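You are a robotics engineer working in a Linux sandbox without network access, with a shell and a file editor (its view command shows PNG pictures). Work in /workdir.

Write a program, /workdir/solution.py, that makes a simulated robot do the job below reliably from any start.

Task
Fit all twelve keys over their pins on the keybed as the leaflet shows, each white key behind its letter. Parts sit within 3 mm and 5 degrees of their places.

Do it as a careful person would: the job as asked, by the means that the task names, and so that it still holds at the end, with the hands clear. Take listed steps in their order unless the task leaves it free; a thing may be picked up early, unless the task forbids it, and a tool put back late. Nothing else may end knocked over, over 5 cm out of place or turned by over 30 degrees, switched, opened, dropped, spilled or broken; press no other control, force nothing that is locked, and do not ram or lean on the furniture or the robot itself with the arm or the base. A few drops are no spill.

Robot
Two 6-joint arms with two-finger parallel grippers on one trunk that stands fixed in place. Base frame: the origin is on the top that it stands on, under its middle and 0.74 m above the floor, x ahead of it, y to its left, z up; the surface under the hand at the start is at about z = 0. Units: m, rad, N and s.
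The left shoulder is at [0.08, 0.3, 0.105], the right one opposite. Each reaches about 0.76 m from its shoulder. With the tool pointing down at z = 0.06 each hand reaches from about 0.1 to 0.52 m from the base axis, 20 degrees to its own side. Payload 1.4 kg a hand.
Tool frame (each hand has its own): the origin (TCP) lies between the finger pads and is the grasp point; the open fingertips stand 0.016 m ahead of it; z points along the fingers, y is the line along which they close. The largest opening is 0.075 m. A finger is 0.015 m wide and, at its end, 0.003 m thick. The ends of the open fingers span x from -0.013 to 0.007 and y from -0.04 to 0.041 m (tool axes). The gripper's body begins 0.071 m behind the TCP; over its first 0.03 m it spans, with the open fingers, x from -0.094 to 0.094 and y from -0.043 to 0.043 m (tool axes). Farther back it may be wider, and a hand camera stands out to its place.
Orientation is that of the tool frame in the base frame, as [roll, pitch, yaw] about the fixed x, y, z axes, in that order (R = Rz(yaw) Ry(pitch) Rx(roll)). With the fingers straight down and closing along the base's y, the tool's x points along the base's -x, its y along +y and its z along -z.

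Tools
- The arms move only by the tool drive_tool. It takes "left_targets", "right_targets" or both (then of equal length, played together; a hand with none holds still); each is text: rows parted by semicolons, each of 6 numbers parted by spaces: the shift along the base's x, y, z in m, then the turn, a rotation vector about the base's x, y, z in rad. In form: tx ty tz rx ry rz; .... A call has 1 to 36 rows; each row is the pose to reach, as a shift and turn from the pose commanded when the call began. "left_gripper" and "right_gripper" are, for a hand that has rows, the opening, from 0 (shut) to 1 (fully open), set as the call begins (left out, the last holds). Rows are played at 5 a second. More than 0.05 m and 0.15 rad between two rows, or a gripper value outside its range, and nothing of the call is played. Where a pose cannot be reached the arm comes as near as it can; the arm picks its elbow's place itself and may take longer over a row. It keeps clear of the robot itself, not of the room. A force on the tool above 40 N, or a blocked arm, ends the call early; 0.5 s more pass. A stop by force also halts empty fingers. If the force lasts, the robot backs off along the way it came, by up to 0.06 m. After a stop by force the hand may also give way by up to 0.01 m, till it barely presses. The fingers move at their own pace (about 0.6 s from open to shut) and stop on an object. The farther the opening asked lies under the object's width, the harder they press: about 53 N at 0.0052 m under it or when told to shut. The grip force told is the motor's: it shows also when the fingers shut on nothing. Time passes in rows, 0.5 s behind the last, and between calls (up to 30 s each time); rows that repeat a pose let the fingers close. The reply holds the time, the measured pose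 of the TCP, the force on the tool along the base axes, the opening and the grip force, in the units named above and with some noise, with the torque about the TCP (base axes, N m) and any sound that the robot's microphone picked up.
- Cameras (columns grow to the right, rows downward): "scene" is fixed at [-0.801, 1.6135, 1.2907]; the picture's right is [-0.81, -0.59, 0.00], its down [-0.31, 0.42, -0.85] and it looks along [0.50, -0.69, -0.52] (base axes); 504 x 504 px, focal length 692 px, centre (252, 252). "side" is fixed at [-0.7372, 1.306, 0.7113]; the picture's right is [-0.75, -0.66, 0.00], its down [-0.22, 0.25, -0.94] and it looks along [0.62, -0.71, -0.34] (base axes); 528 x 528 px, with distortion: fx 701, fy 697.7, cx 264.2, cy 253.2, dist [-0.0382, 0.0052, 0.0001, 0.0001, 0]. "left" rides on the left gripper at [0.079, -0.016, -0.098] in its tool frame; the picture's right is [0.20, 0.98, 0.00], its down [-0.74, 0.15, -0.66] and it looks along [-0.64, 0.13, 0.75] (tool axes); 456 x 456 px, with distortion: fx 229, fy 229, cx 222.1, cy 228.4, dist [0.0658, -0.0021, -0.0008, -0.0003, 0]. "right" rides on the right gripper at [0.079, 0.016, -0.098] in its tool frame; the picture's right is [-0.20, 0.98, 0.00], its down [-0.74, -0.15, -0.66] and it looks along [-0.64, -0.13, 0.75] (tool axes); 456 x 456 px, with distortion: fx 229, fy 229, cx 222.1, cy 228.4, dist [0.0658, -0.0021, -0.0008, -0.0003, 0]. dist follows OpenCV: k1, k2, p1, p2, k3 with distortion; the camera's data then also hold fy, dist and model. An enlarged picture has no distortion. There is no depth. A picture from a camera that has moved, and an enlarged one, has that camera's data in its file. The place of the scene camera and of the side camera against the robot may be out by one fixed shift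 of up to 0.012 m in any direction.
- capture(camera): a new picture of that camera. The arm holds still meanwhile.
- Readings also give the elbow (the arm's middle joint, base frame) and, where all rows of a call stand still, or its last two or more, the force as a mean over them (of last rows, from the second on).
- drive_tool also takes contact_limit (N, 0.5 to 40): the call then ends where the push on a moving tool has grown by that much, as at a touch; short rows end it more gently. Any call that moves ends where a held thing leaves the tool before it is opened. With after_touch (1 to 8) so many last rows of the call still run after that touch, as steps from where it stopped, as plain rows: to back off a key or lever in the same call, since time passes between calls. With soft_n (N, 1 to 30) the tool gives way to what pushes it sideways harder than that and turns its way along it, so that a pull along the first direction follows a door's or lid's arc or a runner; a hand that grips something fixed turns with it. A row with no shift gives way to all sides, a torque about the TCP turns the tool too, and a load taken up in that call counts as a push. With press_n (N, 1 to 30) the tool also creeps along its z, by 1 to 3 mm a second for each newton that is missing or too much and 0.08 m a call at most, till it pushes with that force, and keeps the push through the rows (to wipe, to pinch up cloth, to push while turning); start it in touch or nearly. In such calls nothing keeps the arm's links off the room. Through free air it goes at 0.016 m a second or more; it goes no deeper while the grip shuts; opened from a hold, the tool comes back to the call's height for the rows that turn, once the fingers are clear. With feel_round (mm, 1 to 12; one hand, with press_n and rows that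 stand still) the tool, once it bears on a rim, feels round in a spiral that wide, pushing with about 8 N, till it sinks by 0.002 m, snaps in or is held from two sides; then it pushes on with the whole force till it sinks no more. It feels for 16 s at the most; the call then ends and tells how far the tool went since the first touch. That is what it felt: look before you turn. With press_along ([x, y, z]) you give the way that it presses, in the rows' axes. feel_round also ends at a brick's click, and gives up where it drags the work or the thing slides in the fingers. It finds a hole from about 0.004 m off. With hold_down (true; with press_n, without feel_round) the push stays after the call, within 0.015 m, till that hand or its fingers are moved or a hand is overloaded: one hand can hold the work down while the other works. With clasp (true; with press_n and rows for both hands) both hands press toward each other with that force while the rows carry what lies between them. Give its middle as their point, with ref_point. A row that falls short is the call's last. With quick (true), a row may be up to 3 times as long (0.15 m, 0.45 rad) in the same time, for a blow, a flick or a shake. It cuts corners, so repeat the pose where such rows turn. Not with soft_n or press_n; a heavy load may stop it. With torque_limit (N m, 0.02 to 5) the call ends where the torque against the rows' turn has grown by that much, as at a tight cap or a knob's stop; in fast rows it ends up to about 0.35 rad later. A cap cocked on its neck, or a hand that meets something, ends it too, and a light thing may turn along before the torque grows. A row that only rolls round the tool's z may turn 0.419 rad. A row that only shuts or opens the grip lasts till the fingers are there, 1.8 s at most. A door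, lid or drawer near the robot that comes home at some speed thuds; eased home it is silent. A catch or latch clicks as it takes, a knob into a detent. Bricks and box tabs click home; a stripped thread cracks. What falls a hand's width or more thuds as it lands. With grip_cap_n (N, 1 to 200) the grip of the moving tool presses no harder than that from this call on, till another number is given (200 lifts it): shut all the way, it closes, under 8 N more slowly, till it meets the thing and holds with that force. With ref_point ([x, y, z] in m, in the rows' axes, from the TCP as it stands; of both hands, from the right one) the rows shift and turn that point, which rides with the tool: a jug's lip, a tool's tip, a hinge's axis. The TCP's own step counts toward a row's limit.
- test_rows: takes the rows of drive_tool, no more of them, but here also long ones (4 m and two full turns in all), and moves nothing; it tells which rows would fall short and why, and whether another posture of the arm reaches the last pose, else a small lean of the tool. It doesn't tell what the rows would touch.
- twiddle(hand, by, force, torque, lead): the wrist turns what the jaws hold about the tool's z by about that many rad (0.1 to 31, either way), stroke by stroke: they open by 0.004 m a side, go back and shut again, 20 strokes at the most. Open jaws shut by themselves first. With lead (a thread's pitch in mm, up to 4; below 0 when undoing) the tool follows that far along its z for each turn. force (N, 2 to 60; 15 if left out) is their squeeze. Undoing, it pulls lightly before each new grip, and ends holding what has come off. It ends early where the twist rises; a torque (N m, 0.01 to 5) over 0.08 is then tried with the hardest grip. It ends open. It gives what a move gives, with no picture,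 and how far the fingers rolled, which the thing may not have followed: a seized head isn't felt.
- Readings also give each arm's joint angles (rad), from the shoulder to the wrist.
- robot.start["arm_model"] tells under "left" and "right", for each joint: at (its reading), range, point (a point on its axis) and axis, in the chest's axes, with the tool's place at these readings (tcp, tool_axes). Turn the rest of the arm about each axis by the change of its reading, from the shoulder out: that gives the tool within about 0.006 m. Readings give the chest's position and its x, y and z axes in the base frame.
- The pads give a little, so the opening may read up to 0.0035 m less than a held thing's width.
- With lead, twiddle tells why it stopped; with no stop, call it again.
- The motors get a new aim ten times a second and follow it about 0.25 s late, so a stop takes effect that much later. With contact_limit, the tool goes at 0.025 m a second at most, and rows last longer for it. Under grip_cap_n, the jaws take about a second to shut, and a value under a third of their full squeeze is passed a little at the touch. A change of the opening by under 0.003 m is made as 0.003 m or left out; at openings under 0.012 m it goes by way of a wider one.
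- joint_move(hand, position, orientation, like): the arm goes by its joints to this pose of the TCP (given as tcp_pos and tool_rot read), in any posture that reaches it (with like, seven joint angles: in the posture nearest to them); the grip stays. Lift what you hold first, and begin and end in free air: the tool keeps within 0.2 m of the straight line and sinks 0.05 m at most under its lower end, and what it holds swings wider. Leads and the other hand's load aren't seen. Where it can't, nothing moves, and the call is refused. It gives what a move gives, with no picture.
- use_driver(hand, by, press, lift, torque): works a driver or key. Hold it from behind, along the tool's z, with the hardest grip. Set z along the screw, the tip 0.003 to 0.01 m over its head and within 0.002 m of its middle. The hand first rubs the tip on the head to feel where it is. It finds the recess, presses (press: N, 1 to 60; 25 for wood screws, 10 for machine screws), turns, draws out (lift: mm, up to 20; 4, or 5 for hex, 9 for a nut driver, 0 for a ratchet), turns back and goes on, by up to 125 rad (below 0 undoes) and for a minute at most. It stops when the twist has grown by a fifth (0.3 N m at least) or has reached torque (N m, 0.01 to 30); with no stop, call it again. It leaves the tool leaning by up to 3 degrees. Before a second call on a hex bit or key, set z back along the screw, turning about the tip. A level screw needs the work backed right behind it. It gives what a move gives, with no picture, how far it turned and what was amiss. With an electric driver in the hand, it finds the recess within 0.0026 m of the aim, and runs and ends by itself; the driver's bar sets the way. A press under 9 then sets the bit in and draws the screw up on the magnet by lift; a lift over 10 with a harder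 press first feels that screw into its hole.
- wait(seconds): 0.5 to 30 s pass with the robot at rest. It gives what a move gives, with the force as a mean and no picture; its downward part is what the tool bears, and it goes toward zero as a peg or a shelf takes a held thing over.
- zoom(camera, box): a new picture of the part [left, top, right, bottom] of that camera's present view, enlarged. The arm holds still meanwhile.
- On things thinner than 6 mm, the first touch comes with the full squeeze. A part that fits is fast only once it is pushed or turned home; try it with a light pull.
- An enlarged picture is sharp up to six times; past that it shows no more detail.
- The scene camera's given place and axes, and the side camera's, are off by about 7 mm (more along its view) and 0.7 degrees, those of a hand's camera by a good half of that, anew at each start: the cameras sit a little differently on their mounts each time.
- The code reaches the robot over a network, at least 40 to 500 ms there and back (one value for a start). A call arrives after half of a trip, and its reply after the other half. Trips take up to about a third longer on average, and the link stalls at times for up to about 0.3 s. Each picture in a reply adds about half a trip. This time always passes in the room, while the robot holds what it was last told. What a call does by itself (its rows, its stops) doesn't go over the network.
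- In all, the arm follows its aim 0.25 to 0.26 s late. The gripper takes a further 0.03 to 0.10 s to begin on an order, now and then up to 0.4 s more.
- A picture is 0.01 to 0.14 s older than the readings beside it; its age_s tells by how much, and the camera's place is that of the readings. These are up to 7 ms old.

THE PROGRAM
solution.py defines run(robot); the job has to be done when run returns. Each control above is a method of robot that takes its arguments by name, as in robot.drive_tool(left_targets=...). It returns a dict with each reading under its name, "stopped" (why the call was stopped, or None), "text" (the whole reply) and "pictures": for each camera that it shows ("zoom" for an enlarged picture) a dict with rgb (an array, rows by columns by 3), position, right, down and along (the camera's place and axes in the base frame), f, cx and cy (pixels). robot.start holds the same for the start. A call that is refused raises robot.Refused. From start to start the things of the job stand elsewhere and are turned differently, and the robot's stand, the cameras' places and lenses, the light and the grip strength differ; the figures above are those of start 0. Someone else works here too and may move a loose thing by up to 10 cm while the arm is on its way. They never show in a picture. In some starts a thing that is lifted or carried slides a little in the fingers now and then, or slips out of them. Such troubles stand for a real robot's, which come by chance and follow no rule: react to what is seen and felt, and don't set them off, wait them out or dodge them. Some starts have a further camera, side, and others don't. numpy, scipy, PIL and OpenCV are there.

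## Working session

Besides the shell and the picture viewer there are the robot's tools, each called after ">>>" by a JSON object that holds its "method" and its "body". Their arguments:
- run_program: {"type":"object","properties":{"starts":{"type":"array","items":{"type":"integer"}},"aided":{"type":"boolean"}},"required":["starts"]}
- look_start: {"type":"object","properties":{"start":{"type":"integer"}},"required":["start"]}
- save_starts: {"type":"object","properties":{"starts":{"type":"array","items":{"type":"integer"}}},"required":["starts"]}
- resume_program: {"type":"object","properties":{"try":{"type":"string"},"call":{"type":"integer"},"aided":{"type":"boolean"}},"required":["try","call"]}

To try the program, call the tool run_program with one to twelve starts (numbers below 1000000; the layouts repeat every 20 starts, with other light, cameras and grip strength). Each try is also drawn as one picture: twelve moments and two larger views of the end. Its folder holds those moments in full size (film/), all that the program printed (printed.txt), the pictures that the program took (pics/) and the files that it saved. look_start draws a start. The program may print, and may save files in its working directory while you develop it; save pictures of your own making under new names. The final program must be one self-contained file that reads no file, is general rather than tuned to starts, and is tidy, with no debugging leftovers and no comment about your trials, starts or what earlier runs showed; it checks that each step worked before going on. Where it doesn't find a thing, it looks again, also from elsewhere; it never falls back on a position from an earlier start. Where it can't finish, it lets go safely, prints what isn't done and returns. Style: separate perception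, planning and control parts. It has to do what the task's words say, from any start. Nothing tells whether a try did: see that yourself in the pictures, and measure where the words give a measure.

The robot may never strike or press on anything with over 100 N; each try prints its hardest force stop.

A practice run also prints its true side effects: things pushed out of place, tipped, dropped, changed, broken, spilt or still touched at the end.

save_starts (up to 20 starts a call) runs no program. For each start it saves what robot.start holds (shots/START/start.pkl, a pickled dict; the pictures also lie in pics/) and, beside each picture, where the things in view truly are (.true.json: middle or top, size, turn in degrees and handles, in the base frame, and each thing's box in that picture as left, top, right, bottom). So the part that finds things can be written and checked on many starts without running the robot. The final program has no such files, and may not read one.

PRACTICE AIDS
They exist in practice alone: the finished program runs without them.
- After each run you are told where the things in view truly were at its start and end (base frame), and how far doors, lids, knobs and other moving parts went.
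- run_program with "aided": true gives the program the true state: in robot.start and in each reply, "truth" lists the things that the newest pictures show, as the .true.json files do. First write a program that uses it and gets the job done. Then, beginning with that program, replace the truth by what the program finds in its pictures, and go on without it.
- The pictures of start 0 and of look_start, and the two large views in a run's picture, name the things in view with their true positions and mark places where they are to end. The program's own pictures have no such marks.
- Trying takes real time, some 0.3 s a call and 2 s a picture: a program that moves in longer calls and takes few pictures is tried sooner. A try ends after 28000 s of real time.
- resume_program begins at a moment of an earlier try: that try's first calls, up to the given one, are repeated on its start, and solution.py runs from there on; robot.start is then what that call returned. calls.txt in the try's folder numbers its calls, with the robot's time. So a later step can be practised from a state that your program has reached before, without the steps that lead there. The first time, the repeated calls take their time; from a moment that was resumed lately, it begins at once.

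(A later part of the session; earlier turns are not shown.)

```bash
cd /workdir && wc -l src/*.py && cat build.sh && cat src/a_base.py
```

```text
  258 src/a_base.py
  618 src/b_see.py
  151 src/c_plan.py
  106 src/d_control.py
  216 src/e_job.py
   71 src/z_debug.py
 1420 total
#!/bin/bash
# build.sh [dev]: join the parts into solution.py
cd /workdir; cat src/[a-y]_*.py > solution.py
[ "$1" = dev ] && cat src/z_debug.py >> solution.py
[ -n "$2" ] && cat $2 >> solution.py
python -m py_compile solution.py && wc -l solution.py
"""Fit the twelve keys of a piano kit over the pins of its keybed.

The hand cameras find the keybed and the keys by matching box models to the edges in their pictures. Every
such match also corrects the arm's own idea of where it is. A key is taken from above, aligned over its pins by
sight, lowered, let go and looked at again. A key that the placing hand can't reach is first laid down for it by
the other hand.

Lengths are in mm and angles in rad. Poses are 4 x 4 matrices. The world frame has the base's axes and its z = 0
on top of the kit board. A twist is a shift followed by a rotation vector.
"""
from dataclasses import dataclass, field, replace
from itertools import product

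import cv2
import numpy as np
from scipy.linalg import block_diag
from scipy.spatial.transform import Rotation

# ======================================================================================================================
# Geometry
# ======================================================================================================================

DEG = np.pi / 180


def pose(shift=(0, 0, 0), turn=(0, 0, 0)):
    """The pose with this origin and this rotation, given as a vector or a matrix."""
    turn = np.array(turn, float)
    result = np.eye(4)
    result[:3, :3] = turn if turn.ndim == 2 else cv2.Rodrigues(turn)[0]
    result[:3, 3] = shift
    return result


def nearest_rotation(axes):
    return Rotation.from_matrix(np.transpose(axes)).as_matrix()


def flat(x, y, yaw, z=0.0):
    return pose((x, y, z), (0, 0, yaw))


def inverse(frame):
    return pose(-frame[:3, :3].T @ frame[:3, 3], frame[:3, :3].T)


def apply(frame, points):
    return np.asarray(points, float) @ frame[:3, :3].T + frame[:3, 3]


def from_twist(twist):
    return pose(twist[:3], twist[3:])


def to_twist(frame):
    return np.r_[frame[:3, 3], Rotation.from_matrix(frame[:3, :3]).as_rotvec()]


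def difference(goal, start):
    """The shift and the turn from one pose to another, both along the outer frame's axes."""
    return to_twist(pose(goal[:3, 3] - start[:3, 3], goal[:3, :3] @ start[:3, :3].T))


def moved(frame, step):
    return pose(frame[:3, 3] + step[:3], from_twist(step)[:3, :3] @ frame[:3, :3])


def raised(frame, height):
    return pose((0, 0, height)) @ frame


def between(start, goal, share):
    return moved(start, share * difference(goal, start))


def heading(frame):
    return np.arctan2(frame[1, 0], frame[0, 0])


def adjoint(frame):
    """The matrix that takes a twist in this frame's axes to the outer frame's."""
    turn = frame[:3, :3]
    return np.block([[turn, np.cross(frame[:3, 3], turn.T).T], [np.zeros((3, 3)), turn]])


def unit(vectors):
    return vectors / np.maximum(np.linalg.norm(vectors, axis=-1, keepdims=True), 1e-9)


def spread(shift, degrees):
    """The covariance of a twist whose parts are uncertain by so many mm and degrees."""
    return np.diag(np.r_[np.ones(3) * shift, np.ones(3) * degrees * DEG] ** 2)


def grid(low, high, spacing):
    """The middles of the cells, about this wide, that fill a box."""
    counts = [max(1, round((b - a) / spacing)) for a, b in zip(low, high)]
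    axes = [a + (b - a) * (np.arange(n) + 0.5) / n for a, b, n in zip(low, high, counts)]
    return np.stack(np.meshgrid(*axes, indexing="ij"), -1).reshape(-1, len(axes))


def enter_blocks(normals, offsets, origins, directions):
    """For each ray and each block of six faces, how far along the ray it enters; infinite where it misses."""
    normals = normals.transpose(1, 2, 0)
    rates = directions @ normals
    meets = (offsets.T[:, None] - origins @ normals) / np.where(rates == 0, 1e-9, rates)
    near, far = np.where(rates < 0, meets, -np.inf).max(0), np.where(rates < 0, np.inf, meets).min(0)
    return np.where((near < far) & (near > 0), near, np.inf)


class Chain:
    """An arm's kinematics as its readings tell them."""

    def __init__(self, start, side):
        model = start["arm_model"][side]
        self.used = [index for index, axis in enumerate(model["axis"]) if any(axis)]
        chest = pose(np.array(start["chest position"]) * 1000, nearest_rotation(start["chest axes"]))
        self.rest = np.array(model["at"])[self.used]
        self.limits = np.array(model["range"])[self.used]
        self.axes = unit(np.array(model["axis"])[self.used] @ chest[:3, :3].T)
        self.points = apply(chest, np.array(model["point"])[self.used] * 1000)
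        self.rest_tool = chest @ pose(np.array(model["tcp"]) * 1000, nearest_rotation(model["tool_axes"]))

    def forward(self, angles):
        """The tool's pose, and its shift and turn for a unit turn of each joint."""
        frame, axes, points = np.eye(4), [], []
        for axis, point, angle in zip(self.axes, self.points, angles - self.rest):
            axes.append(frame[:3, :3] @ axis)
            points.append(apply(frame, point))
            frame = frame @ pose(point, axis * angle) @ pose(-point)
        frame = frame @ self.rest_tool
        return frame, np.c_[np.cross(axes, frame[:3, 3] - np.array(points)), axes].T

    def solve(self, goal):
        """The joint angles, in the arm's usual posture, that put the tool at the goal; None if it is too far."""
        angles = self.rest.copy()
        wanted, present = goal[:2, 3] - self.points[0, :2], self.rest_tool[:2, 3] - self.points[0, :2]
        angles[0] += self.axes[0, 2] * (np.arctan2(*wanted[::-1]) - np.arctan2(*present[::-1]))
        for _ in range(20):
            frame, slopes = self.forward(angles)
            step = np.linalg.lstsq(slopes, difference(goal, frame), rcond=None)[0]
            if np.abs(step).max() < 1e-5:
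                return angles
            angles += step * min(1.0, 0.5 / np.abs(step).max())
        return None

    def margin(self, angles):
        """How far the joints are from their ends."""
        return -1.0 if angles is None else min((angles - self.limits[:, 0]).min(), (self.limits[:, 1] - angles).min())


# ======================================================================================================================
# The kit and the gripper
# ======================================================================================================================

BOARD, FELT, IVORY, SHADED_IVORY, WOOD, EBONY, UNSEEN, OTHER = range(8)
COLOURS = np.array([(65, 98, 150), (105, 44, 56), (200, 228, 252), (135, 155, 176), (130, 126, 100), (24, 30, 42)], float)
BOARD_THICKNESS = 12.0


class Block:
    """A painted box with rounded edges. Its top may be set in from its front, its rear and its sides."""

    def __init__(self, x, y, z, paint, radius=0.0, taper=(0, 0, 0)):
        self.paint, self.radius = paint, radius
        self.corners = np.array(list(product(x, y, z)), float).reshape(2, 2, 2, 3)
        self.corners[:, :, 1, :2] += np.array(list(product((taper[0], -taper[1]), (taper[2], -taper[2])))).reshape(2, 2, 2)
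        faces = np.array([self.corners.take(end, axis) for axis, end in product(range(3), range(2))])
        normals = unit(np.cross(faces[:, 0, 1] - faces[:, 0, 0], faces[:, 1, 0] - faces[:, 0, 0]))
        self.normals = normals * np.array([1, -1, -1, 1, 1, -1])[:, None]
        self.offsets = (self.normals * faces[:, 0, 0]).sum(1)

    def edges(self):
        """Points along the edges, each with its edge's direction and the normals of the two faces that meet there."""
        for axis, ends in product(range(3), product(range(2), repeat=2)):
            start, end = np.moveaxis(self.corners, axis, 2)[ends]
            normals = self.normals[2 * np.delete(range(3), axis) + ends]
            length = np.linalg.norm(end - start)
            count = round(length / np.clip(length / 8, 2.0, 4.0))
            for index in range(count):
                yield start + (end - start) * (index + 0.5) / count, unit(end - start), normals


class Shape:
    def __init__(self, blocks):
        self.corners = np.concatenate([block.corners.reshape(8, 3) for block in blocks])
        self.bounds = self.corners.min(0), self.corners.max(0)
        self.size = self.bounds[1] - self.bounds[0]
        self.centre = np.mean(self.bounds, 0)
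        self.hull = Block(*np.transpose(self.bounds), OTHER)
        self.normals, self.offsets, self.paint, self.radius = (
            np.array([getattr(block, name) for block in blocks]) for name in ("normals", "offsets", "paint", "radius"))
        edges = [(*edge, index) for index, block in enumerate(blocks) for edge in block.edges()]
        self.edge, self.tangent, self.edge_normals, self.edge_block = map(np.array, zip(*edges))

    def cast(self, origins, directions):
        """How far along each ray the shape is met, and at which block."""
        distance, block = np.full(len(directions), np.inf), np.zeros(len(directions), int)
        near = np.isfinite(enter_blocks(self.hull.normals[None], self.hull.offsets[None], origins, directions)[:, 0])
        entries = enter_blocks(self.normals, self.offsets, origins[near], directions[near])
        distance[near], block[near] = entries.min(1), entries.argmin(1)
        return distance, block


# A key's frame: the origin is under the middle of its front end, x points to its rear and z up.
TAIL_OFFSETS = {"C": 5.05, "D": 0.0, "E": -5.05, "F": 5.05, "G": 1.7, "A": -1.7, "B": -5.05}
BLACK = "black"
LETTER_AREA = (4.0, -9.5), (28.0, 9.5)


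def white_key(offset):
    head, tail = (-11.2, 11.2), (offset - 6.1, offset + 6.1)
    return Shape([Block((0.01, 46.7), head, (19.1, 19.6), IVORY), Block((46.7, 134.8), tail, (19.1, 19.6), IVORY),
                  Block((0, 0.9), head, (0, 19.59), SHADED_IVORY), Block((0.9, 46.7), head, (0, 19.1), WOOD),
                  Block((46.7, 134.8), tail, (0, 19.1), WOOD), Block((134.8, 165), tail, (0, 18), WOOD, 0.2)])


KEY_SHAPES = {letter: white_key(offset) for letter, offset in TAIL_OFFSETS.items()}
KEY_SHAPES[BLACK] = Shape([Block((0.05, 86), (-5.43, 5.43), (17.5, 31.65), EBONY, 0.6, taper=(5.9, 0, 0.13)),
                           Block((0, 115.9), (-5.6, 5.6), (0, 18.15), WOOD)])

# The keybed's frame: the origin is under its middle, x points away from the lettered slip and z up.
KEYBED_SHAPE = Shape([Block((-101.1, 101.1), (-104, 104), (1, 15.8), EBONY, 1.4),
                      Block((-101.1, 101.1), (84.7, 103.9), (15.8, 35.4), FELT, 2.3),
                      Block((-101.1, 101.1), (-103.9, -84.7), (15.8, 35.4), FELT, 2.3),
                      Block((-101.1, -79.1), (-84.7, 84.7), (15.8, 26.5), FELT, 0.3),
                      Block((91.6, 101.8), (-84.7, 84.7), (15.8, 34), FELT, 2.3),
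                      Block((-64, -46.2), (-84.7, 84.7), (15.8, 21.85), FELT, 0.4),
                      Block((-20.9, -3.1), (-84.7, 84.7), (15.8, 21.85), FELT, 0.4),
                      Block((64.6, 82.4), (-84.7, 84.7), (15.8, 21.85), FELT, 0.4)])
GRIP_PLACES = {True: 45.0, False: 66.0}
PIN_LENGTH = 10.7
HOLES = {kind: np.array([(21.6, 0, 0), (150, offset, 0)]) for kind, offset in TAIL_OFFSETS.items()}
HOLES[BLACK] = np.array([(15.6, 0, 0), (101, 0, 0)])


@dataclass(eq=False)
class Seat:
    name: str
    kind: str
    pose: np.ndarray


# In the leaflet's order: the white keys from C to B, then the black ones.
SEATS = [Seat(letter, letter, pose((-76.5, (3 - place) * 23.5, 22))) for place, letter in enumerate("CDEFGAB")]
SEATS += [Seat(letter + " sharp", BLACK, pose((-27.5, side, 22)))
          for letter, side in zip("CDFGA", (61.2, 32.8, -8.4, -35.25, -62.1))]

# The outline of the finger on the tool's +y side when shut, from its knuckle round the tip to its far edge.
FINGER = np.array([(5.6, 22.9, -47.9), (5.55, 7.7, -11.6), (5.4, 2.8, 16.1), (5.6, 0.1, 16.1), (-5.85, -0.1, 15.0),
                   (-53.3, 1.75, -31.7)])
FINGERTIP = 16.0
FULL_OPENING = 75.0
POINTING_DOWN = pose(turn=np.diag([-1.0, 1.0, -1.0]))
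```

```bash
cd /workdir && cat src/e_job.py
```

```text
# ======================================================================================================================
# The job
# ======================================================================================================================

PICK_OPENING = 32.0
RELEASE_OPENING = 18.0
HOVER = 23.0


def hole_errors(kind, frame, place):
    """From a key's two holes to where they are when it lies at the place, in the place's axes."""
    return HOLES[kind] - apply(inverse(place) @ frame, HOLES[kind])


def height_over(kind, frame, place):
    return -hole_errors(kind, frame, place)[:, 2].min()


def sidestep(scene, seat):
    """How far to aim beside a white key's place, to keep off the neighbour that is already there."""
    gaps = [seat.pose[1, 3] - key.seat.pose[1, 3] for key in scene.keys if key.seat and BLACK not in (key.kind, seat.kind)]
    return 0.4 * sum(np.sign(gap) for gap in gaps if abs(gap) < 25)


def squared_in_fingers(kind, in_tool):
    """Where a key that stood between the fingers is once they have shut on it."""
    along, across = unit(in_tool[:3, 0] * (1, 0, 1)), np.array([0, np.sign(in_tool[1, 1]), 0])
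    origin = in_tool[:3, 3] * (1, 0, 1) - across * TAIL_OFFSETS.get(kind, 0.0)
    return pose(origin, np.c_[along, across, np.cross(along, across)])


class Job:
    def __init__(self, robot):
        self.scene = Scene()
        self.arms = {side: Arm(robot, side, self.scene) for side in ("left", "right")}
        self.leads = []

    def call(self, side):
        """The arm of this side, with the other one out of its way."""
        for arm in self.arms.values():
            if arm.side != side:
                arm.park()
        return self.arms[side]

    def nearest_side(self, spot):
        return min(self.arms, key=lambda side: np.linalg.norm(self.arms[side].chain.points[0, :2] - spot[:2]))

    def view(self, side, spot, swing=0.0):
        arm = self.call(side)
        arm.travel(viewpoint(arm.calibration, np.array(spot, float), swing), opening=0)
        return arm.look(explore=True)

    def get_bearings(self):
        """Have each hand find the keybed, and then the keys on its side of it."""
        for side, sign in (("left", 1), ("right", -1)):
            calibration = self.arms[side].calibration
            for x, y in product((320, 260, 400), (70, 0, 150, -70)):
                spot = (x, sign * y) if self.scene.keybed is None else self.scene.keybed.centre[:2] + (x - 370, y - 70)
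                self.view(side, spot, sign * 0.3)
                if calibration.anchored:
                    break
            else:
                raise Setback(f"the {side} camera doesn't find the keybed")
            for x in (-110, -10, 90):
                self.view(side, apply(self.scene.keybed.pose, (x, sign * 240, 0)))

    def find(self, seat):
        """A loose key for this seat."""
        spots = [(lead, swing) for lead in self.leads[-1:] for swing in (0.0, 0.9, -0.9)]
        spots += [(apply(self.scene.keybed.pose, (x, y, 0)), swing)
                  for swing, y, x in product((0.0, 0.9, -0.9), (240, -240, 140, -140, 340, -340, 0), (-10, -110, 90))]
        for spot, swing in spots[:20]:
            keys = self.scene.loose(seat.kind)
            if keys:
                return min(keys, key=lambda key: np.linalg.norm(key.centre - self.scene.place_of(seat)[:3, 3]))
            self.view(self.nearest_side(spot), spot, swing)
        raise RuntimeError(f"key {seat.name} isn't to be found")

    def forget(self, key, spot):
        self.scene.keys = [other for other in self.scene.keys if other is not key]
        self.leads.append(spot)

    def pick(self, arm, key, grasp):
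        arm.travel(key.pose @ grasp, PICK_OPENING)
        for attempt in range(6):
            before = key.centre
            if not arm.look(key).confirms(key):
                self.forget(key, before)
                raise Setback("the key isn't where it was")
            if np.linalg.norm(key.centre - before) > 15:
                raise Setback("the key has been moved")
            miss = difference(key.pose @ grasp, arm.tool)
            if np.linalg.norm(miss[:2]) > 5 or np.linalg.norm(miss[3:]) > 3 * DEG:
                arm.travel(key.pose @ grasp)
            elif abs(miss[2]) > 1.2 + 0.3 * attempt or np.linalg.norm(miss[:2]) > 2.5:
                if not arm.lower(key.pose @ grasp, 5.0):
                    raise Setback("the fingers met something beside the key")
            else:
                break
        else:
            raise Setback("the hand doesn't settle at the key")
        in_tool = squared_in_fingers(key.kind, inverse(arm.tool) @ key.pose)
        arm.set_fingers(0)
        if not 7 < arm.opening < 14:
            arm.set_fingers(PICK_OPENING)
            self.forget(key, key.centre)
            raise Setback("the fingers didn't shut on the key")
        key.pose, key.slack, key.seat, key.held, arm.load = inverse(arm.mount) @ in_tool, IN_FINGERS, None, True, key
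        arm.rise(lift_needed(self.scene, arm.tool, arm.carried))
        self.held_pose(arm)

    def held_pose(self, arm, in_the_open=True):
        """Look where the held key is. Only in the open is enough of it seen to tell whether it has slid."""
        key = arm.load
        seen = arm.look(key if in_the_open else None)
        if seen.denies(key) or (in_the_open and not seen.confirms(key)):
            raise Setback("the key isn't in the fingers as it was")
        slid = np.abs(hole_errors(key.kind, seen.poses[key], key.pose)).max() > 0.6
        if in_the_open and (slid or key.slack is IN_FINGERS):
            key.pose, key.slack = seen.poses[key], GRIPPED
        return seen.camera @ key.pose

    def tool_for(self, arm, frame):
        return frame @ inverse(arm.carried[1])

    def release(self, arm, opening):
        key = arm.load
        key.pose, key.slack, key.held, arm.load = arm.tool @ arm.carried[1], ON_BOARD, False, None
        arm.set_fingers(opening)
        return key

    def lay_down(self, arm, place):
        arm.travel(self.tool_for(arm, place))
        self.held_pose(arm)
        arm.lower(self.tool_for(arm, raised(place, -1.5)))
        key = self.release(arm, 26)
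        key.pose = flat(*key.pose[:2, 3], heading(key.pose))
        arm.rise(lift_needed(self.scene, arm.tool, None))
        arm.look(key)

    def align(self, arm, place, height, frame):
        """Bring the held key by sight from where it was last seen to this height over a place; tell where it gets."""
        goal = raised(place, height)
        for turn in range(5):
            errors = hole_errors(arm.load.kind, frame, goal)
            if (np.abs(errors) < np.array([1.1, 0.8, 2.2]) + 0.1 * turn).all() or (turn > 1 and errors[:, 2].max() < -3):
                break
            tool = self.tool_for(arm, goal)
            arm.follow([raised(tool, 4)] * int(errors[:, 2].mean() > -3) + [tool], 3.0, contact_limit=TOUCH)
            frame = self.held_pose(arm, height >= HOVER)
        return frame

    def insert(self, arm, seat):
        kind, place = seat.kind, self.scene.place_of(seat)
        arm.travel(self.tool_for(arm, place))
        for shift in (0, 0, 1.5, -1.5):
            aim = place @ pose((shift, sidestep(self.scene, seat), 0))
            frame = self.align(arm, aim, HOVER, self.held_pose(arm))
            frame = self.align(arm, aim, PIN_LENGTH + 3, frame)
            if height_over(kind, frame, place) < PIN_LENGTH + 7:
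                seated = self.tool_for(arm, aim)
                arm.lower(raised(seated, max(0.0, -finger_room(self.scene, seated, RELEASE_OPENING, None)) - 2), 2.5)
                frame = self.held_pose(arm, False)
            if height_over(kind, frame, place) < PIN_LENGTH - 2:
                key = self.release(arm, RELEASE_OPENING)
                key.pose, key.slack, key.seat = place, OVER_PINS, seat
                arm.rise(lift_needed(self.scene, arm.tool, None))
                return self.check(arm, key)
            arm.rise(HOVER + 8 - height_over(kind, frame, place))
            arm.load.slack = IN_FINGERS
        raise Setback("the key doesn't go over its pins")

    def check(self, arm, key):
        key.slack = OVER_PINS
        seen = arm.look(key)
        key.slack = ON_PINS
        errors = hole_errors(key.kind, seen.poses[key], key.pose)
        if not seen.confirms(key) or np.abs(errors).max() > 2:
            print(f"Key {key.seat.name} doesn't sit right.")

    def recover(self):
        for arm in self.arms.values():
            if arm.load and arm.opening < 6:
                self.forget(arm.load, arm.tool[:3, 3])
                arm.load = None
                arm.look(explore=True)
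                self.view(arm.side, arm.tool[:3, 3])
                arm.park()
                raise RuntimeError("dropped")
            elif arm.load:
                raise RuntimeError("still held")

    def fill(self, seat):
        for _ in range(5):
            try:
                key = self.find(seat)
                transfer = plan_transfer(self.scene, {side: arm.calibration for side, arm in self.arms.items()}, key, seat)
                arm = self.call(transfer.side)
                self.pick(arm, key, transfer.grasp)
                if transfer.stopover is None:
                    return self.insert(arm, seat)
                self.lay_down(arm, transfer.stopover)
            except Setback as setback:
                print(f"Key {seat.name}: {setback}.")
                self.recover()

    def run(self):
        self.get_bearings()
        for seat in SEATS:
            self.fill(seat)
        for arm in self.arms.values():
            arm.park()


def run(robot):
    Job(robot).run()
```

```bash
cd /workdir && cat src/c_plan.py src/d_control.py src/z_debug.py
```

```text
# ======================================================================================================================
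# Planning
# ======================================================================================================================

LOOSE_HEIGHT = KEY_SHAPES[BLACK].size[2]
HEADROOM = 10.0
JOINT_RESERVE = 0.08


class Setback(Exception):
    """A step didn't work out."""


def grasp_for(kind, bite, pitch, reverse=False):
    """The tool's pose in a key's frame: the fingertips reach down its sides by the bite and lean by the pitch."""
    spot = (GRIP_PLACES[kind == BLACK], TAIL_OFFSETS.get(kind, 0.0), KEY_SHAPES[kind].size[2] - bite)
    return (pose(spot, (0, 0, np.pi * reverse)) @ pose(turn=(0, -pitch, 0)) @ POINTING_DOWN
            @ pose((-FINGER[2, 0], 0, -FINGERTIP)))


def fingertips(opening):
    """Points under the ends of the fingers, in the tool's frame."""
    sides = np.outer((1, -1), opening / 2 + np.array([0.5, 2.0, 4.0])).ravel()
    return np.array([(x, y, z) for x, z in FINGER[[2, 4]][:, [0, 2]] for y in sides])


def finger_room(scene, tool, opening, key):
    """How far the fingers of a tool at this pose are above whatever lies beside the key."""
    tips = apply(tool, fingertips(opening))
    return (tips[:, 2] - scene.heights(tips, key)).min()


def bite_for(scene, seat):
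    """How deep a key can be gripped if it is to go well down its pins before the fingers meet its neighbours."""
    room = finger_room(scene, scene.place_of(seat) @ grasp_for(seat.kind, 0, 0), 20, scene.occupant(seat))
    return float(np.clip(room + 1.5, 5, 10))


def lift_needed(scene, tool, carried):
    """How far a tool must be raised for its fingers, and a key (kind, pose in the tool) in them, to clear all nearby."""
    points = fingertips(30)
    if carried:
        kind, in_tool = carried
        points = np.vstack([points, apply(in_tool, np.outer(np.linspace(0, 1, 8), (KEY_SHAPES[kind].size[0], 0, 0)))])
    points = apply(tool, points)
    floor = np.full(len(points), LOOSE_HEIGHT)
    for body in scene.resting():
        low, high = body.shape.bounds
        local = apply(inverse(body.pose), points * (1, 1, 0) + (0, 0, body.centre[2]))
        near = ((local > low - 25) & (local < high + 25)).all(1)
        floor[near] = np.maximum(floor[near], apply(body.pose, body.shape.corners)[:, 2].max())
    return max(0.0, (floor + HEADROOM - points[:, 2]).max())


def above(scene, tool, carried=None):
    return raised(tool, lift_needed(scene, tool, carried))


def route(scene, calibration, start, goal, carried):
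    """Tool poses along a straight line, turning as the joints would, and raised where something is in the way."""
    ends = [calibration.angles(end) for end in (start, goal)]
    if ends[0] is None or ends[1] is None:
        raise Setback("a place is out of reach")
    turn = np.abs((ends[1] - ends[0])[[0, 5]]).sum() / 2 + np.linalg.norm(difference(goal, start)[3:]) / 2
    count = 1 + int(max(np.linalg.norm(goal[:3, 3] - start[:3, 3]) / 20, turn / 0.08))
    path = [pose(between(start, goal, share)[:3, 3], calibration.tool(ends[0] + share * (ends[1] - ends[0]))[:3, :3])
            for share in np.linspace(0, 1, count + 1)]
    lifts = [lift_needed(scene, tool, carried) for tool in path]
    return [raised(tool, max(lifts[max(0, index - 1):index + 2])) for index, tool in enumerate(path)]


def ease(calibration, tools):
    """The least distance of the joints from their ends at these poses of the tool."""
    return min(calibration.chain.margin(calibration.angles(tool)) for tool in tools)


def viewpoint(calibration, spot, swing=0.0):
    """A pose within the arm's reach from which its camera looks down on a spot, turned aside by the swing."""
    outward = spot[:2] - calibration.chain.points[0, :2]
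    yaw = np.clip(np.arctan2(outward[1], outward[0]) + swing, -1.7, 1.7)
    for short, pitch in product(np.arange(0, 400, 20), (6, 14, 22)):
        tool = flat(*spot[:2] - short * unit(outward), yaw, 110) @ pose(turn=(0, -pitch * DEG, 0)) @ POINTING_DOWN
        if ease(calibration, [tool]) > JOINT_RESERVE:
            return tool
    raise Setback("a place can't be looked at")


@dataclass
class Transfer:
    """One hand takes a key with this grasp and brings it to its seat, or else to a stopover on the board."""
    side: str
    grasp: np.ndarray
    stopover: np.ndarray = None


def best_grasp(scene, calibration, kind, start, goal, bite, reverse, pitches):
    """The grasp with which this arm most easily takes a key from one pose to another, and its ease."""
    best = (None, -1.0)
    for pitch in np.array(pitches) * DEG:
        grasp = grasp_for(kind, bite, pitch, reverse)
        tools = [frame @ grasp for frame in (start, goal)]
        tools += [above(scene, tool, (kind, inverse(grasp))) for tool in tools]
        value = ease(calibration, tools)
        if value > best[1]:
            best = (grasp, value)
        if value > 2 * JOINT_RESERVE:
            break
    return best


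def stopovers(scene, key):
    """Free places for a key on the board round the keybed, the roomiest first."""
    length = key.shape.size[0]
    bodies = scene.resting(key)
    found = []
    for x, y, yaw in product(np.arange(-150, 51, 10), np.arange(-200, 201, 10), np.arange(-45, 46, 15) * DEG):
        frame = scene.keybed.pose @ flat(x, y, yaw) @ pose((-length / 2, 0, 0))
        spine = apply(frame, np.outer(np.linspace(0, 1, 16), (length, 0, 0)))
        if not scene.on_board(spine):
            continue
        room = np.inf
        for body in bodies:
            low, high = body.shape.bounds
            local = apply(inverse(body.pose), spine * (1, 1, 0) + (0, 0, body.centre[2]))
            room = min(room, np.linalg.norm(local - local.clip(low, high), axis=1).min())
        if room > 24:
            found.append((min(room, 34) - abs(yaw), frame))
    return [frame for _, frame in sorted(found, key=lambda entry: -entry[0])]


def plan_transfer(scene, calibrations, key, seat):
    """The next move of a key on its way to a seat."""
    place, bite = scene.place_of(seat), bite_for(scene, seat)

    def choose(start, goal, depth, reverse=False, pitches=(8, 14, 2, 20)):
        options = [(*best_grasp(scene, calibration, key.kind, start, goal, depth, reverse, pitches), side)
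                   for side, calibration in calibrations.items()]
        grasp, value, side = max(options, key=lambda option: option[1])
        return Transfer(side, grasp) if value > JOINT_RESERVE else None

    direct = choose(key.pose, place, bite)
    if direct:
        return direct
    places = stopovers(scene, key)[:100]
    for reverse, stopover in product((False, True), places):
        first = choose(stopover, place, bite) and choose(key.pose, stopover, 10, reverse, (8, 14, 2, 20, 26, 32))
        if first:
            return replace(first, stopover=stopover)
    raise Setback(f"no hand can bring key {seat.name} to its seat")


# ======================================================================================================================
# Control
# ======================================================================================================================

TOUCH = 28.0


class Arm:
    """An arm with its gripper and its camera. Poses of the tool are its true ones, as far as they are known."""

    def __init__(self, robot, side, scene):
        self.robot, self.side, self.scene = robot, side, scene
        self.chain = Chain(robot.start, side)
        self.read(robot.start)
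        self.command = self.reading
        shot = robot.start["pictures"][side]
        self.nominal_mount = inverse(self.reading) @ self.camera_reading(shot)
        picture = Picture(shot)
        self.gain = picture.gain
        self.mount, _ = find_mount([(picture, self.opening)], self.nominal_mount)
        self.calibration = Calibration(self.chain, self.mount)
        self.load = None

    @staticmethod
    def camera_reading(shot):
        return pose(np.array(shot["position"]) * 1000, nearest_rotation([shot["right"], shot["down"], shot["along"]]))

    def read(self, reply):
        turn = Rotation.from_euler("xyz", reply[f"{self.side}_tool_rot"]).as_matrix()
        self.reading = pose(np.array(reply[f"{self.side}_tcp_pos"]) * 1000, turn)
        self.opening = reply[f"{self.side}_opening"] * 1000

    @property
    def angles(self):
        return self.chain.solve(self.reading)

    @property
    def tool(self):
        return self.calibration.tool(self.angles)

    @property
    def carried(self):
        """The held key's kind and its pose in the tool's frame."""
        return self.load and (self.load.kind, self.mount @ self.load.pose)

    def look(self, focus=None, explore=False):
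        shot = self.robot.capture(camera=self.side)["pictures"][self.side]
        self.reading = self.camera_reading(shot) @ inverse(self.nominal_mount)
        picture = Picture(shot, self.gain)
        self.gain = picture.gain
        picture.hide_gripper(self.mount, self.opening)
        return self.scene.update(picture, self.calibration, self.angles, self.load, focus, explore)

    def play(self, readings, opening=None, **options):
        """Drive through poses given as the arm reads them, and return whether it got to the end unhindered."""
        rows = [difference(reading, self.command) / (1000, 1000, 1000, 1, 1, 1) for reading in readings]
        options[f"{self.side}_targets"] = "; ".join(" ".join(f"{value:.5f}" for value in row) for row in rows)
        if opening is not None:
            options[f"{self.side}_gripper"] = opening / FULL_OPENING
        reply = self.robot.drive_tool(**options)
        self.read(reply)
        through = not reply["stopped"] and not any("out of reach" in name for name in reply)
        self.command = between(readings[-1], self.reading, 0.4) if through else self.reading
        if self.load and (self.opening < 6 or "left the" in str(reply["stopped"])):
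            raise Setback("the key has slipped from the fingers")
        return through

    def follow(self, path, stride=30.0, opening=None, **options):
        """Move the tool through these poses, by at most the stride in a row."""
        readings = [self.command]
        for tool in path:
            angles = self.calibration.angles(tool)
            if angles is None:
                raise Setback("a place is out of reach")
            start, goal = readings[-1], self.chain.forward(angles)[0]
            step = difference(goal, start)
            count = 1 + int(max(np.linalg.norm(step[:3]) / stride, np.linalg.norm(step[3:]) / 0.13))
            readings += [between(start, goal, (row + 1) / count) for row in range(count)]
        readings = readings[1:] + readings[-1:]
        return all(self.play(part, opening, **options) for part in np.array_split(readings, 1 + len(readings) // 34))

    def rise(self, height):
        return self.follow([raised(self.tool, height)], stride=8.0)

    def lower(self, goal, stride=4.0):
        """Move gently to a pose nearby, and stop at a touch."""
        return self.follow([goal], stride, contact_limit=TOUCH)

    def travel(self, goal, opening=None):
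        """Go up clear of everything, and over to the goal or as near above it as is clear."""
        lift = lift_needed(self.scene, self.tool, self.carried)
        if lift > 3:
            self.rise(lift)
        if not self.follow(route(self.scene, self.calibration, self.tool, goal, self.carried)[1:], opening=opening):
            raise Setback(f"the {self.side} arm didn't get through")

    def set_fingers(self, opening):
        self.play([self.command] * 4, opening)

    def park(self):
        """Withdraw to a place in front of the arm's own shoulder, out of the other arm's way."""
        place = pose(self.chain.points[0] * (1, 1.1, 0) + (250, 0, 125)) @ POINTING_DOWN
        if np.linalg.norm(self.tool[:3, 3] - place[:3, 3]) > 40:
            self.travel(place)




# ---- debug ----
import sys, pickle, time, traceback, copy
LOG = []; T0 = [0.0]; NCALL = [0]
def _f(v, n=1): return '(' + ' '.join(f'{x:.{n}f}' for x in np.ravel(v)) + ')'
def _d(t): return _f(np.asarray(t) * [1, 1, 1, 1 / DEG, 1 / DEG, 1 / DEG])
def P(*a): LOG.append(dict(kind='text', text=' '.join(str(x) for x in a), n=NCALL[0]))
_print = print
def print(*a):
    P('PRINT', *a); _print(f'[{NCALL[0]}]', *a)
class Spy:
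    def __init__(s, r): s.r = r; s.start = r.start; s.Refused = r.Refused; s.last = None
    def __getattr__(s, name):
        def call(**k):
            NCALL[0] += 1; rep = getattr(s.r, name)(**k); s.last = rep
            if name == 'drive_tool':
                h = 'left' if 'left_targets' in k else 'right'; rows = k[h + '_targets'].split(';')
                odd = [str(v)[:90] for kk, v in rep.items() if 'reach' in kk or 'sound' in kk or 'hear' in kk]
                P('   drive', h[0], len(rows), _d(np.array(rows[-1].split(), float) * [1000, 1000, 1000, 1, 1, 1]), {kk: v for kk, v in k.items() if 'targets' not in kk} or '', 'F', _f(rep[h + '_wrist_force'], 0), 'op', round(rep[h + '_opening'] * 1000, 1), 't', rep['time_s'], rep['stopped'] or '', odd or '')
            return rep
        return call
_look = Arm.look
def look(s, focus=None, explore=False):
    before = list(s.scene.keys); pred = s.tool @ s.mount; t = time.time(); prior = [copy.copy(b) for b in s.scene.resting() + [s.load] * bool(s.load)]; cal = copy.deepcopy(s.calibration)
    m = _look(s, focus, explore)
    shot = s.robot.last['pictures'][s.side]
    bodies = [replace(b, pose=m.poses[b]) for b in m.poses]
    LOG.append(dict(kind='pic', gain=s.gain, n=NCALL[0], side=s.side, shot={**shot, 'rgb': cv2.imencode('.png', np.asarray(shot['rgb']))[1]}, mount=s.mount, op=s.opening, cam=m.camera, angles=s.angles,
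                    cal=(cal.state, cal.covariance, cal.last_angles, cal.anchored), truth=s.robot.last.get('truth'),
                    prior=[(b.kind, b.pose, b.slack, b.seat and b.seat.name, b.held) for b in prior], bodies=[(b.kind, b.pose, b.slack, b.seat and b.seat.name, b.held) for b in bodies]))
    P('  look', s.side[0], '%.1fs' % (time.time() - t), _d(difference(m.camera, pred)), ' '.join('%s%s:%d/%.2f' % ('*' if b.held else '' if b in before or b.kind == 'keybed' else '+', b.kind[:2], m.evidence[b], m.support[b]) for b in m.support if m.evidence[b] > 20 and (b.held or b is focus or b not in before or m.support[b] < .7 or explore)),
      ('GONE ' + str([k.kind for k in before if k not in s.scene.keys])) * any(k not in s.scene.keys for k in before),
      ('hand ' + _d(to_twist(inverse(POINTING_DOWN) @ s.mount @ m.poses[s.load]))) if s.load and s.load in m.poses else '')
    return m
Arm.look = look
_he = hole_errors
def hole_errors(kind, frame, place):
    e = _he(kind, frame, place)
    if sys._getframe(1).f_code.co_name == 'check': P('    holes off', _f(-e[0], 2), _f(-e[1], 2))
    return e
_hp = Job.held_pose
def held_pose(s, arm, *a):
    before, tight = arm.load.pose, arm.load.slack is GRIPPED; f = _hp(s, arm, *a); d = _he(arm.load.kind, before, arm.load.pose)
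    if np.abs(d).max() > (1.5 if tight else 4.5): print('slid' if tight else 'gripped', arm.load.kind, _f(d))
    near = min(SEATS, key=lambda x: np.linalg.norm(s.scene.place_of(x)[:3, 3] - f[:3, 3])); e = -_he(arm.load.kind, f, s.scene.place_of(near))
    if np.abs(e[:, :2]).max() < 10: P('    at', _f(e[0], 1), _f(e[1], 1))
    return f
Job.held_pose = held_pose
def _trace(cls, name):
    f = getattr(cls, name)
    def g(s, *a, **k):
        P(name.upper(), *[x.side if isinstance(x, Arm) else x.name if isinstance(x, Seat) else x.kind + _f(x.centre, 0) if isinstance(x, Body) else _f(x[:3, 3], 0) if isinstance(x, np.ndarray) and x.ndim == 2 else x for x in a]); r = f(s, *a, **k); return r
    setattr(cls, name, g)
for _n in [n for n in vars(Job) if n in 'view fill pick lay_down insert align release recover press check inspect put_away search'.split()]: _trace(Job, _n)
def _rows(B): return [(b.kind, b.pose, b.slack, b.seat and b.seat.name, b.held) for b in B]
def snapshot(job):
    LOG.append(dict(kind='snap', n=NCALL[0], bodies=_rows([job.scene.keybed] + job.scene.keys), ground=job.scene.ground,
                    arms={k: copy.deepcopy({**{a: v for a, v in vars(arm).items() if isinstance(v, (np.ndarray, float))}, 'cal': {a: v for a, v in vars(arm.calibration).items() if a != 'chain'}}) for k, arm in job.arms.items()}))
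_fill = Job.fill
def fill(s, *a):
    snapshot(s); return _fill(s, *a)
Job.fill = fill
_run = run
def run(robot):
    try: _run(Spy(robot))
    except Exception as x: P(traceback.format_exc()); print("CRASH", repr(x))
    finally:
        pickle.dump(dict(log=LOG, start={k: v for k, v in robot.start.items()}), open('log.pkl', 'wb'))
        open('log.txt', 'w').write('\n'.join(f"{e['n']:4d} {e['text']}" for e in LOG if e['kind'] == 'text'))
        _print('calls', NCALL[0])
```

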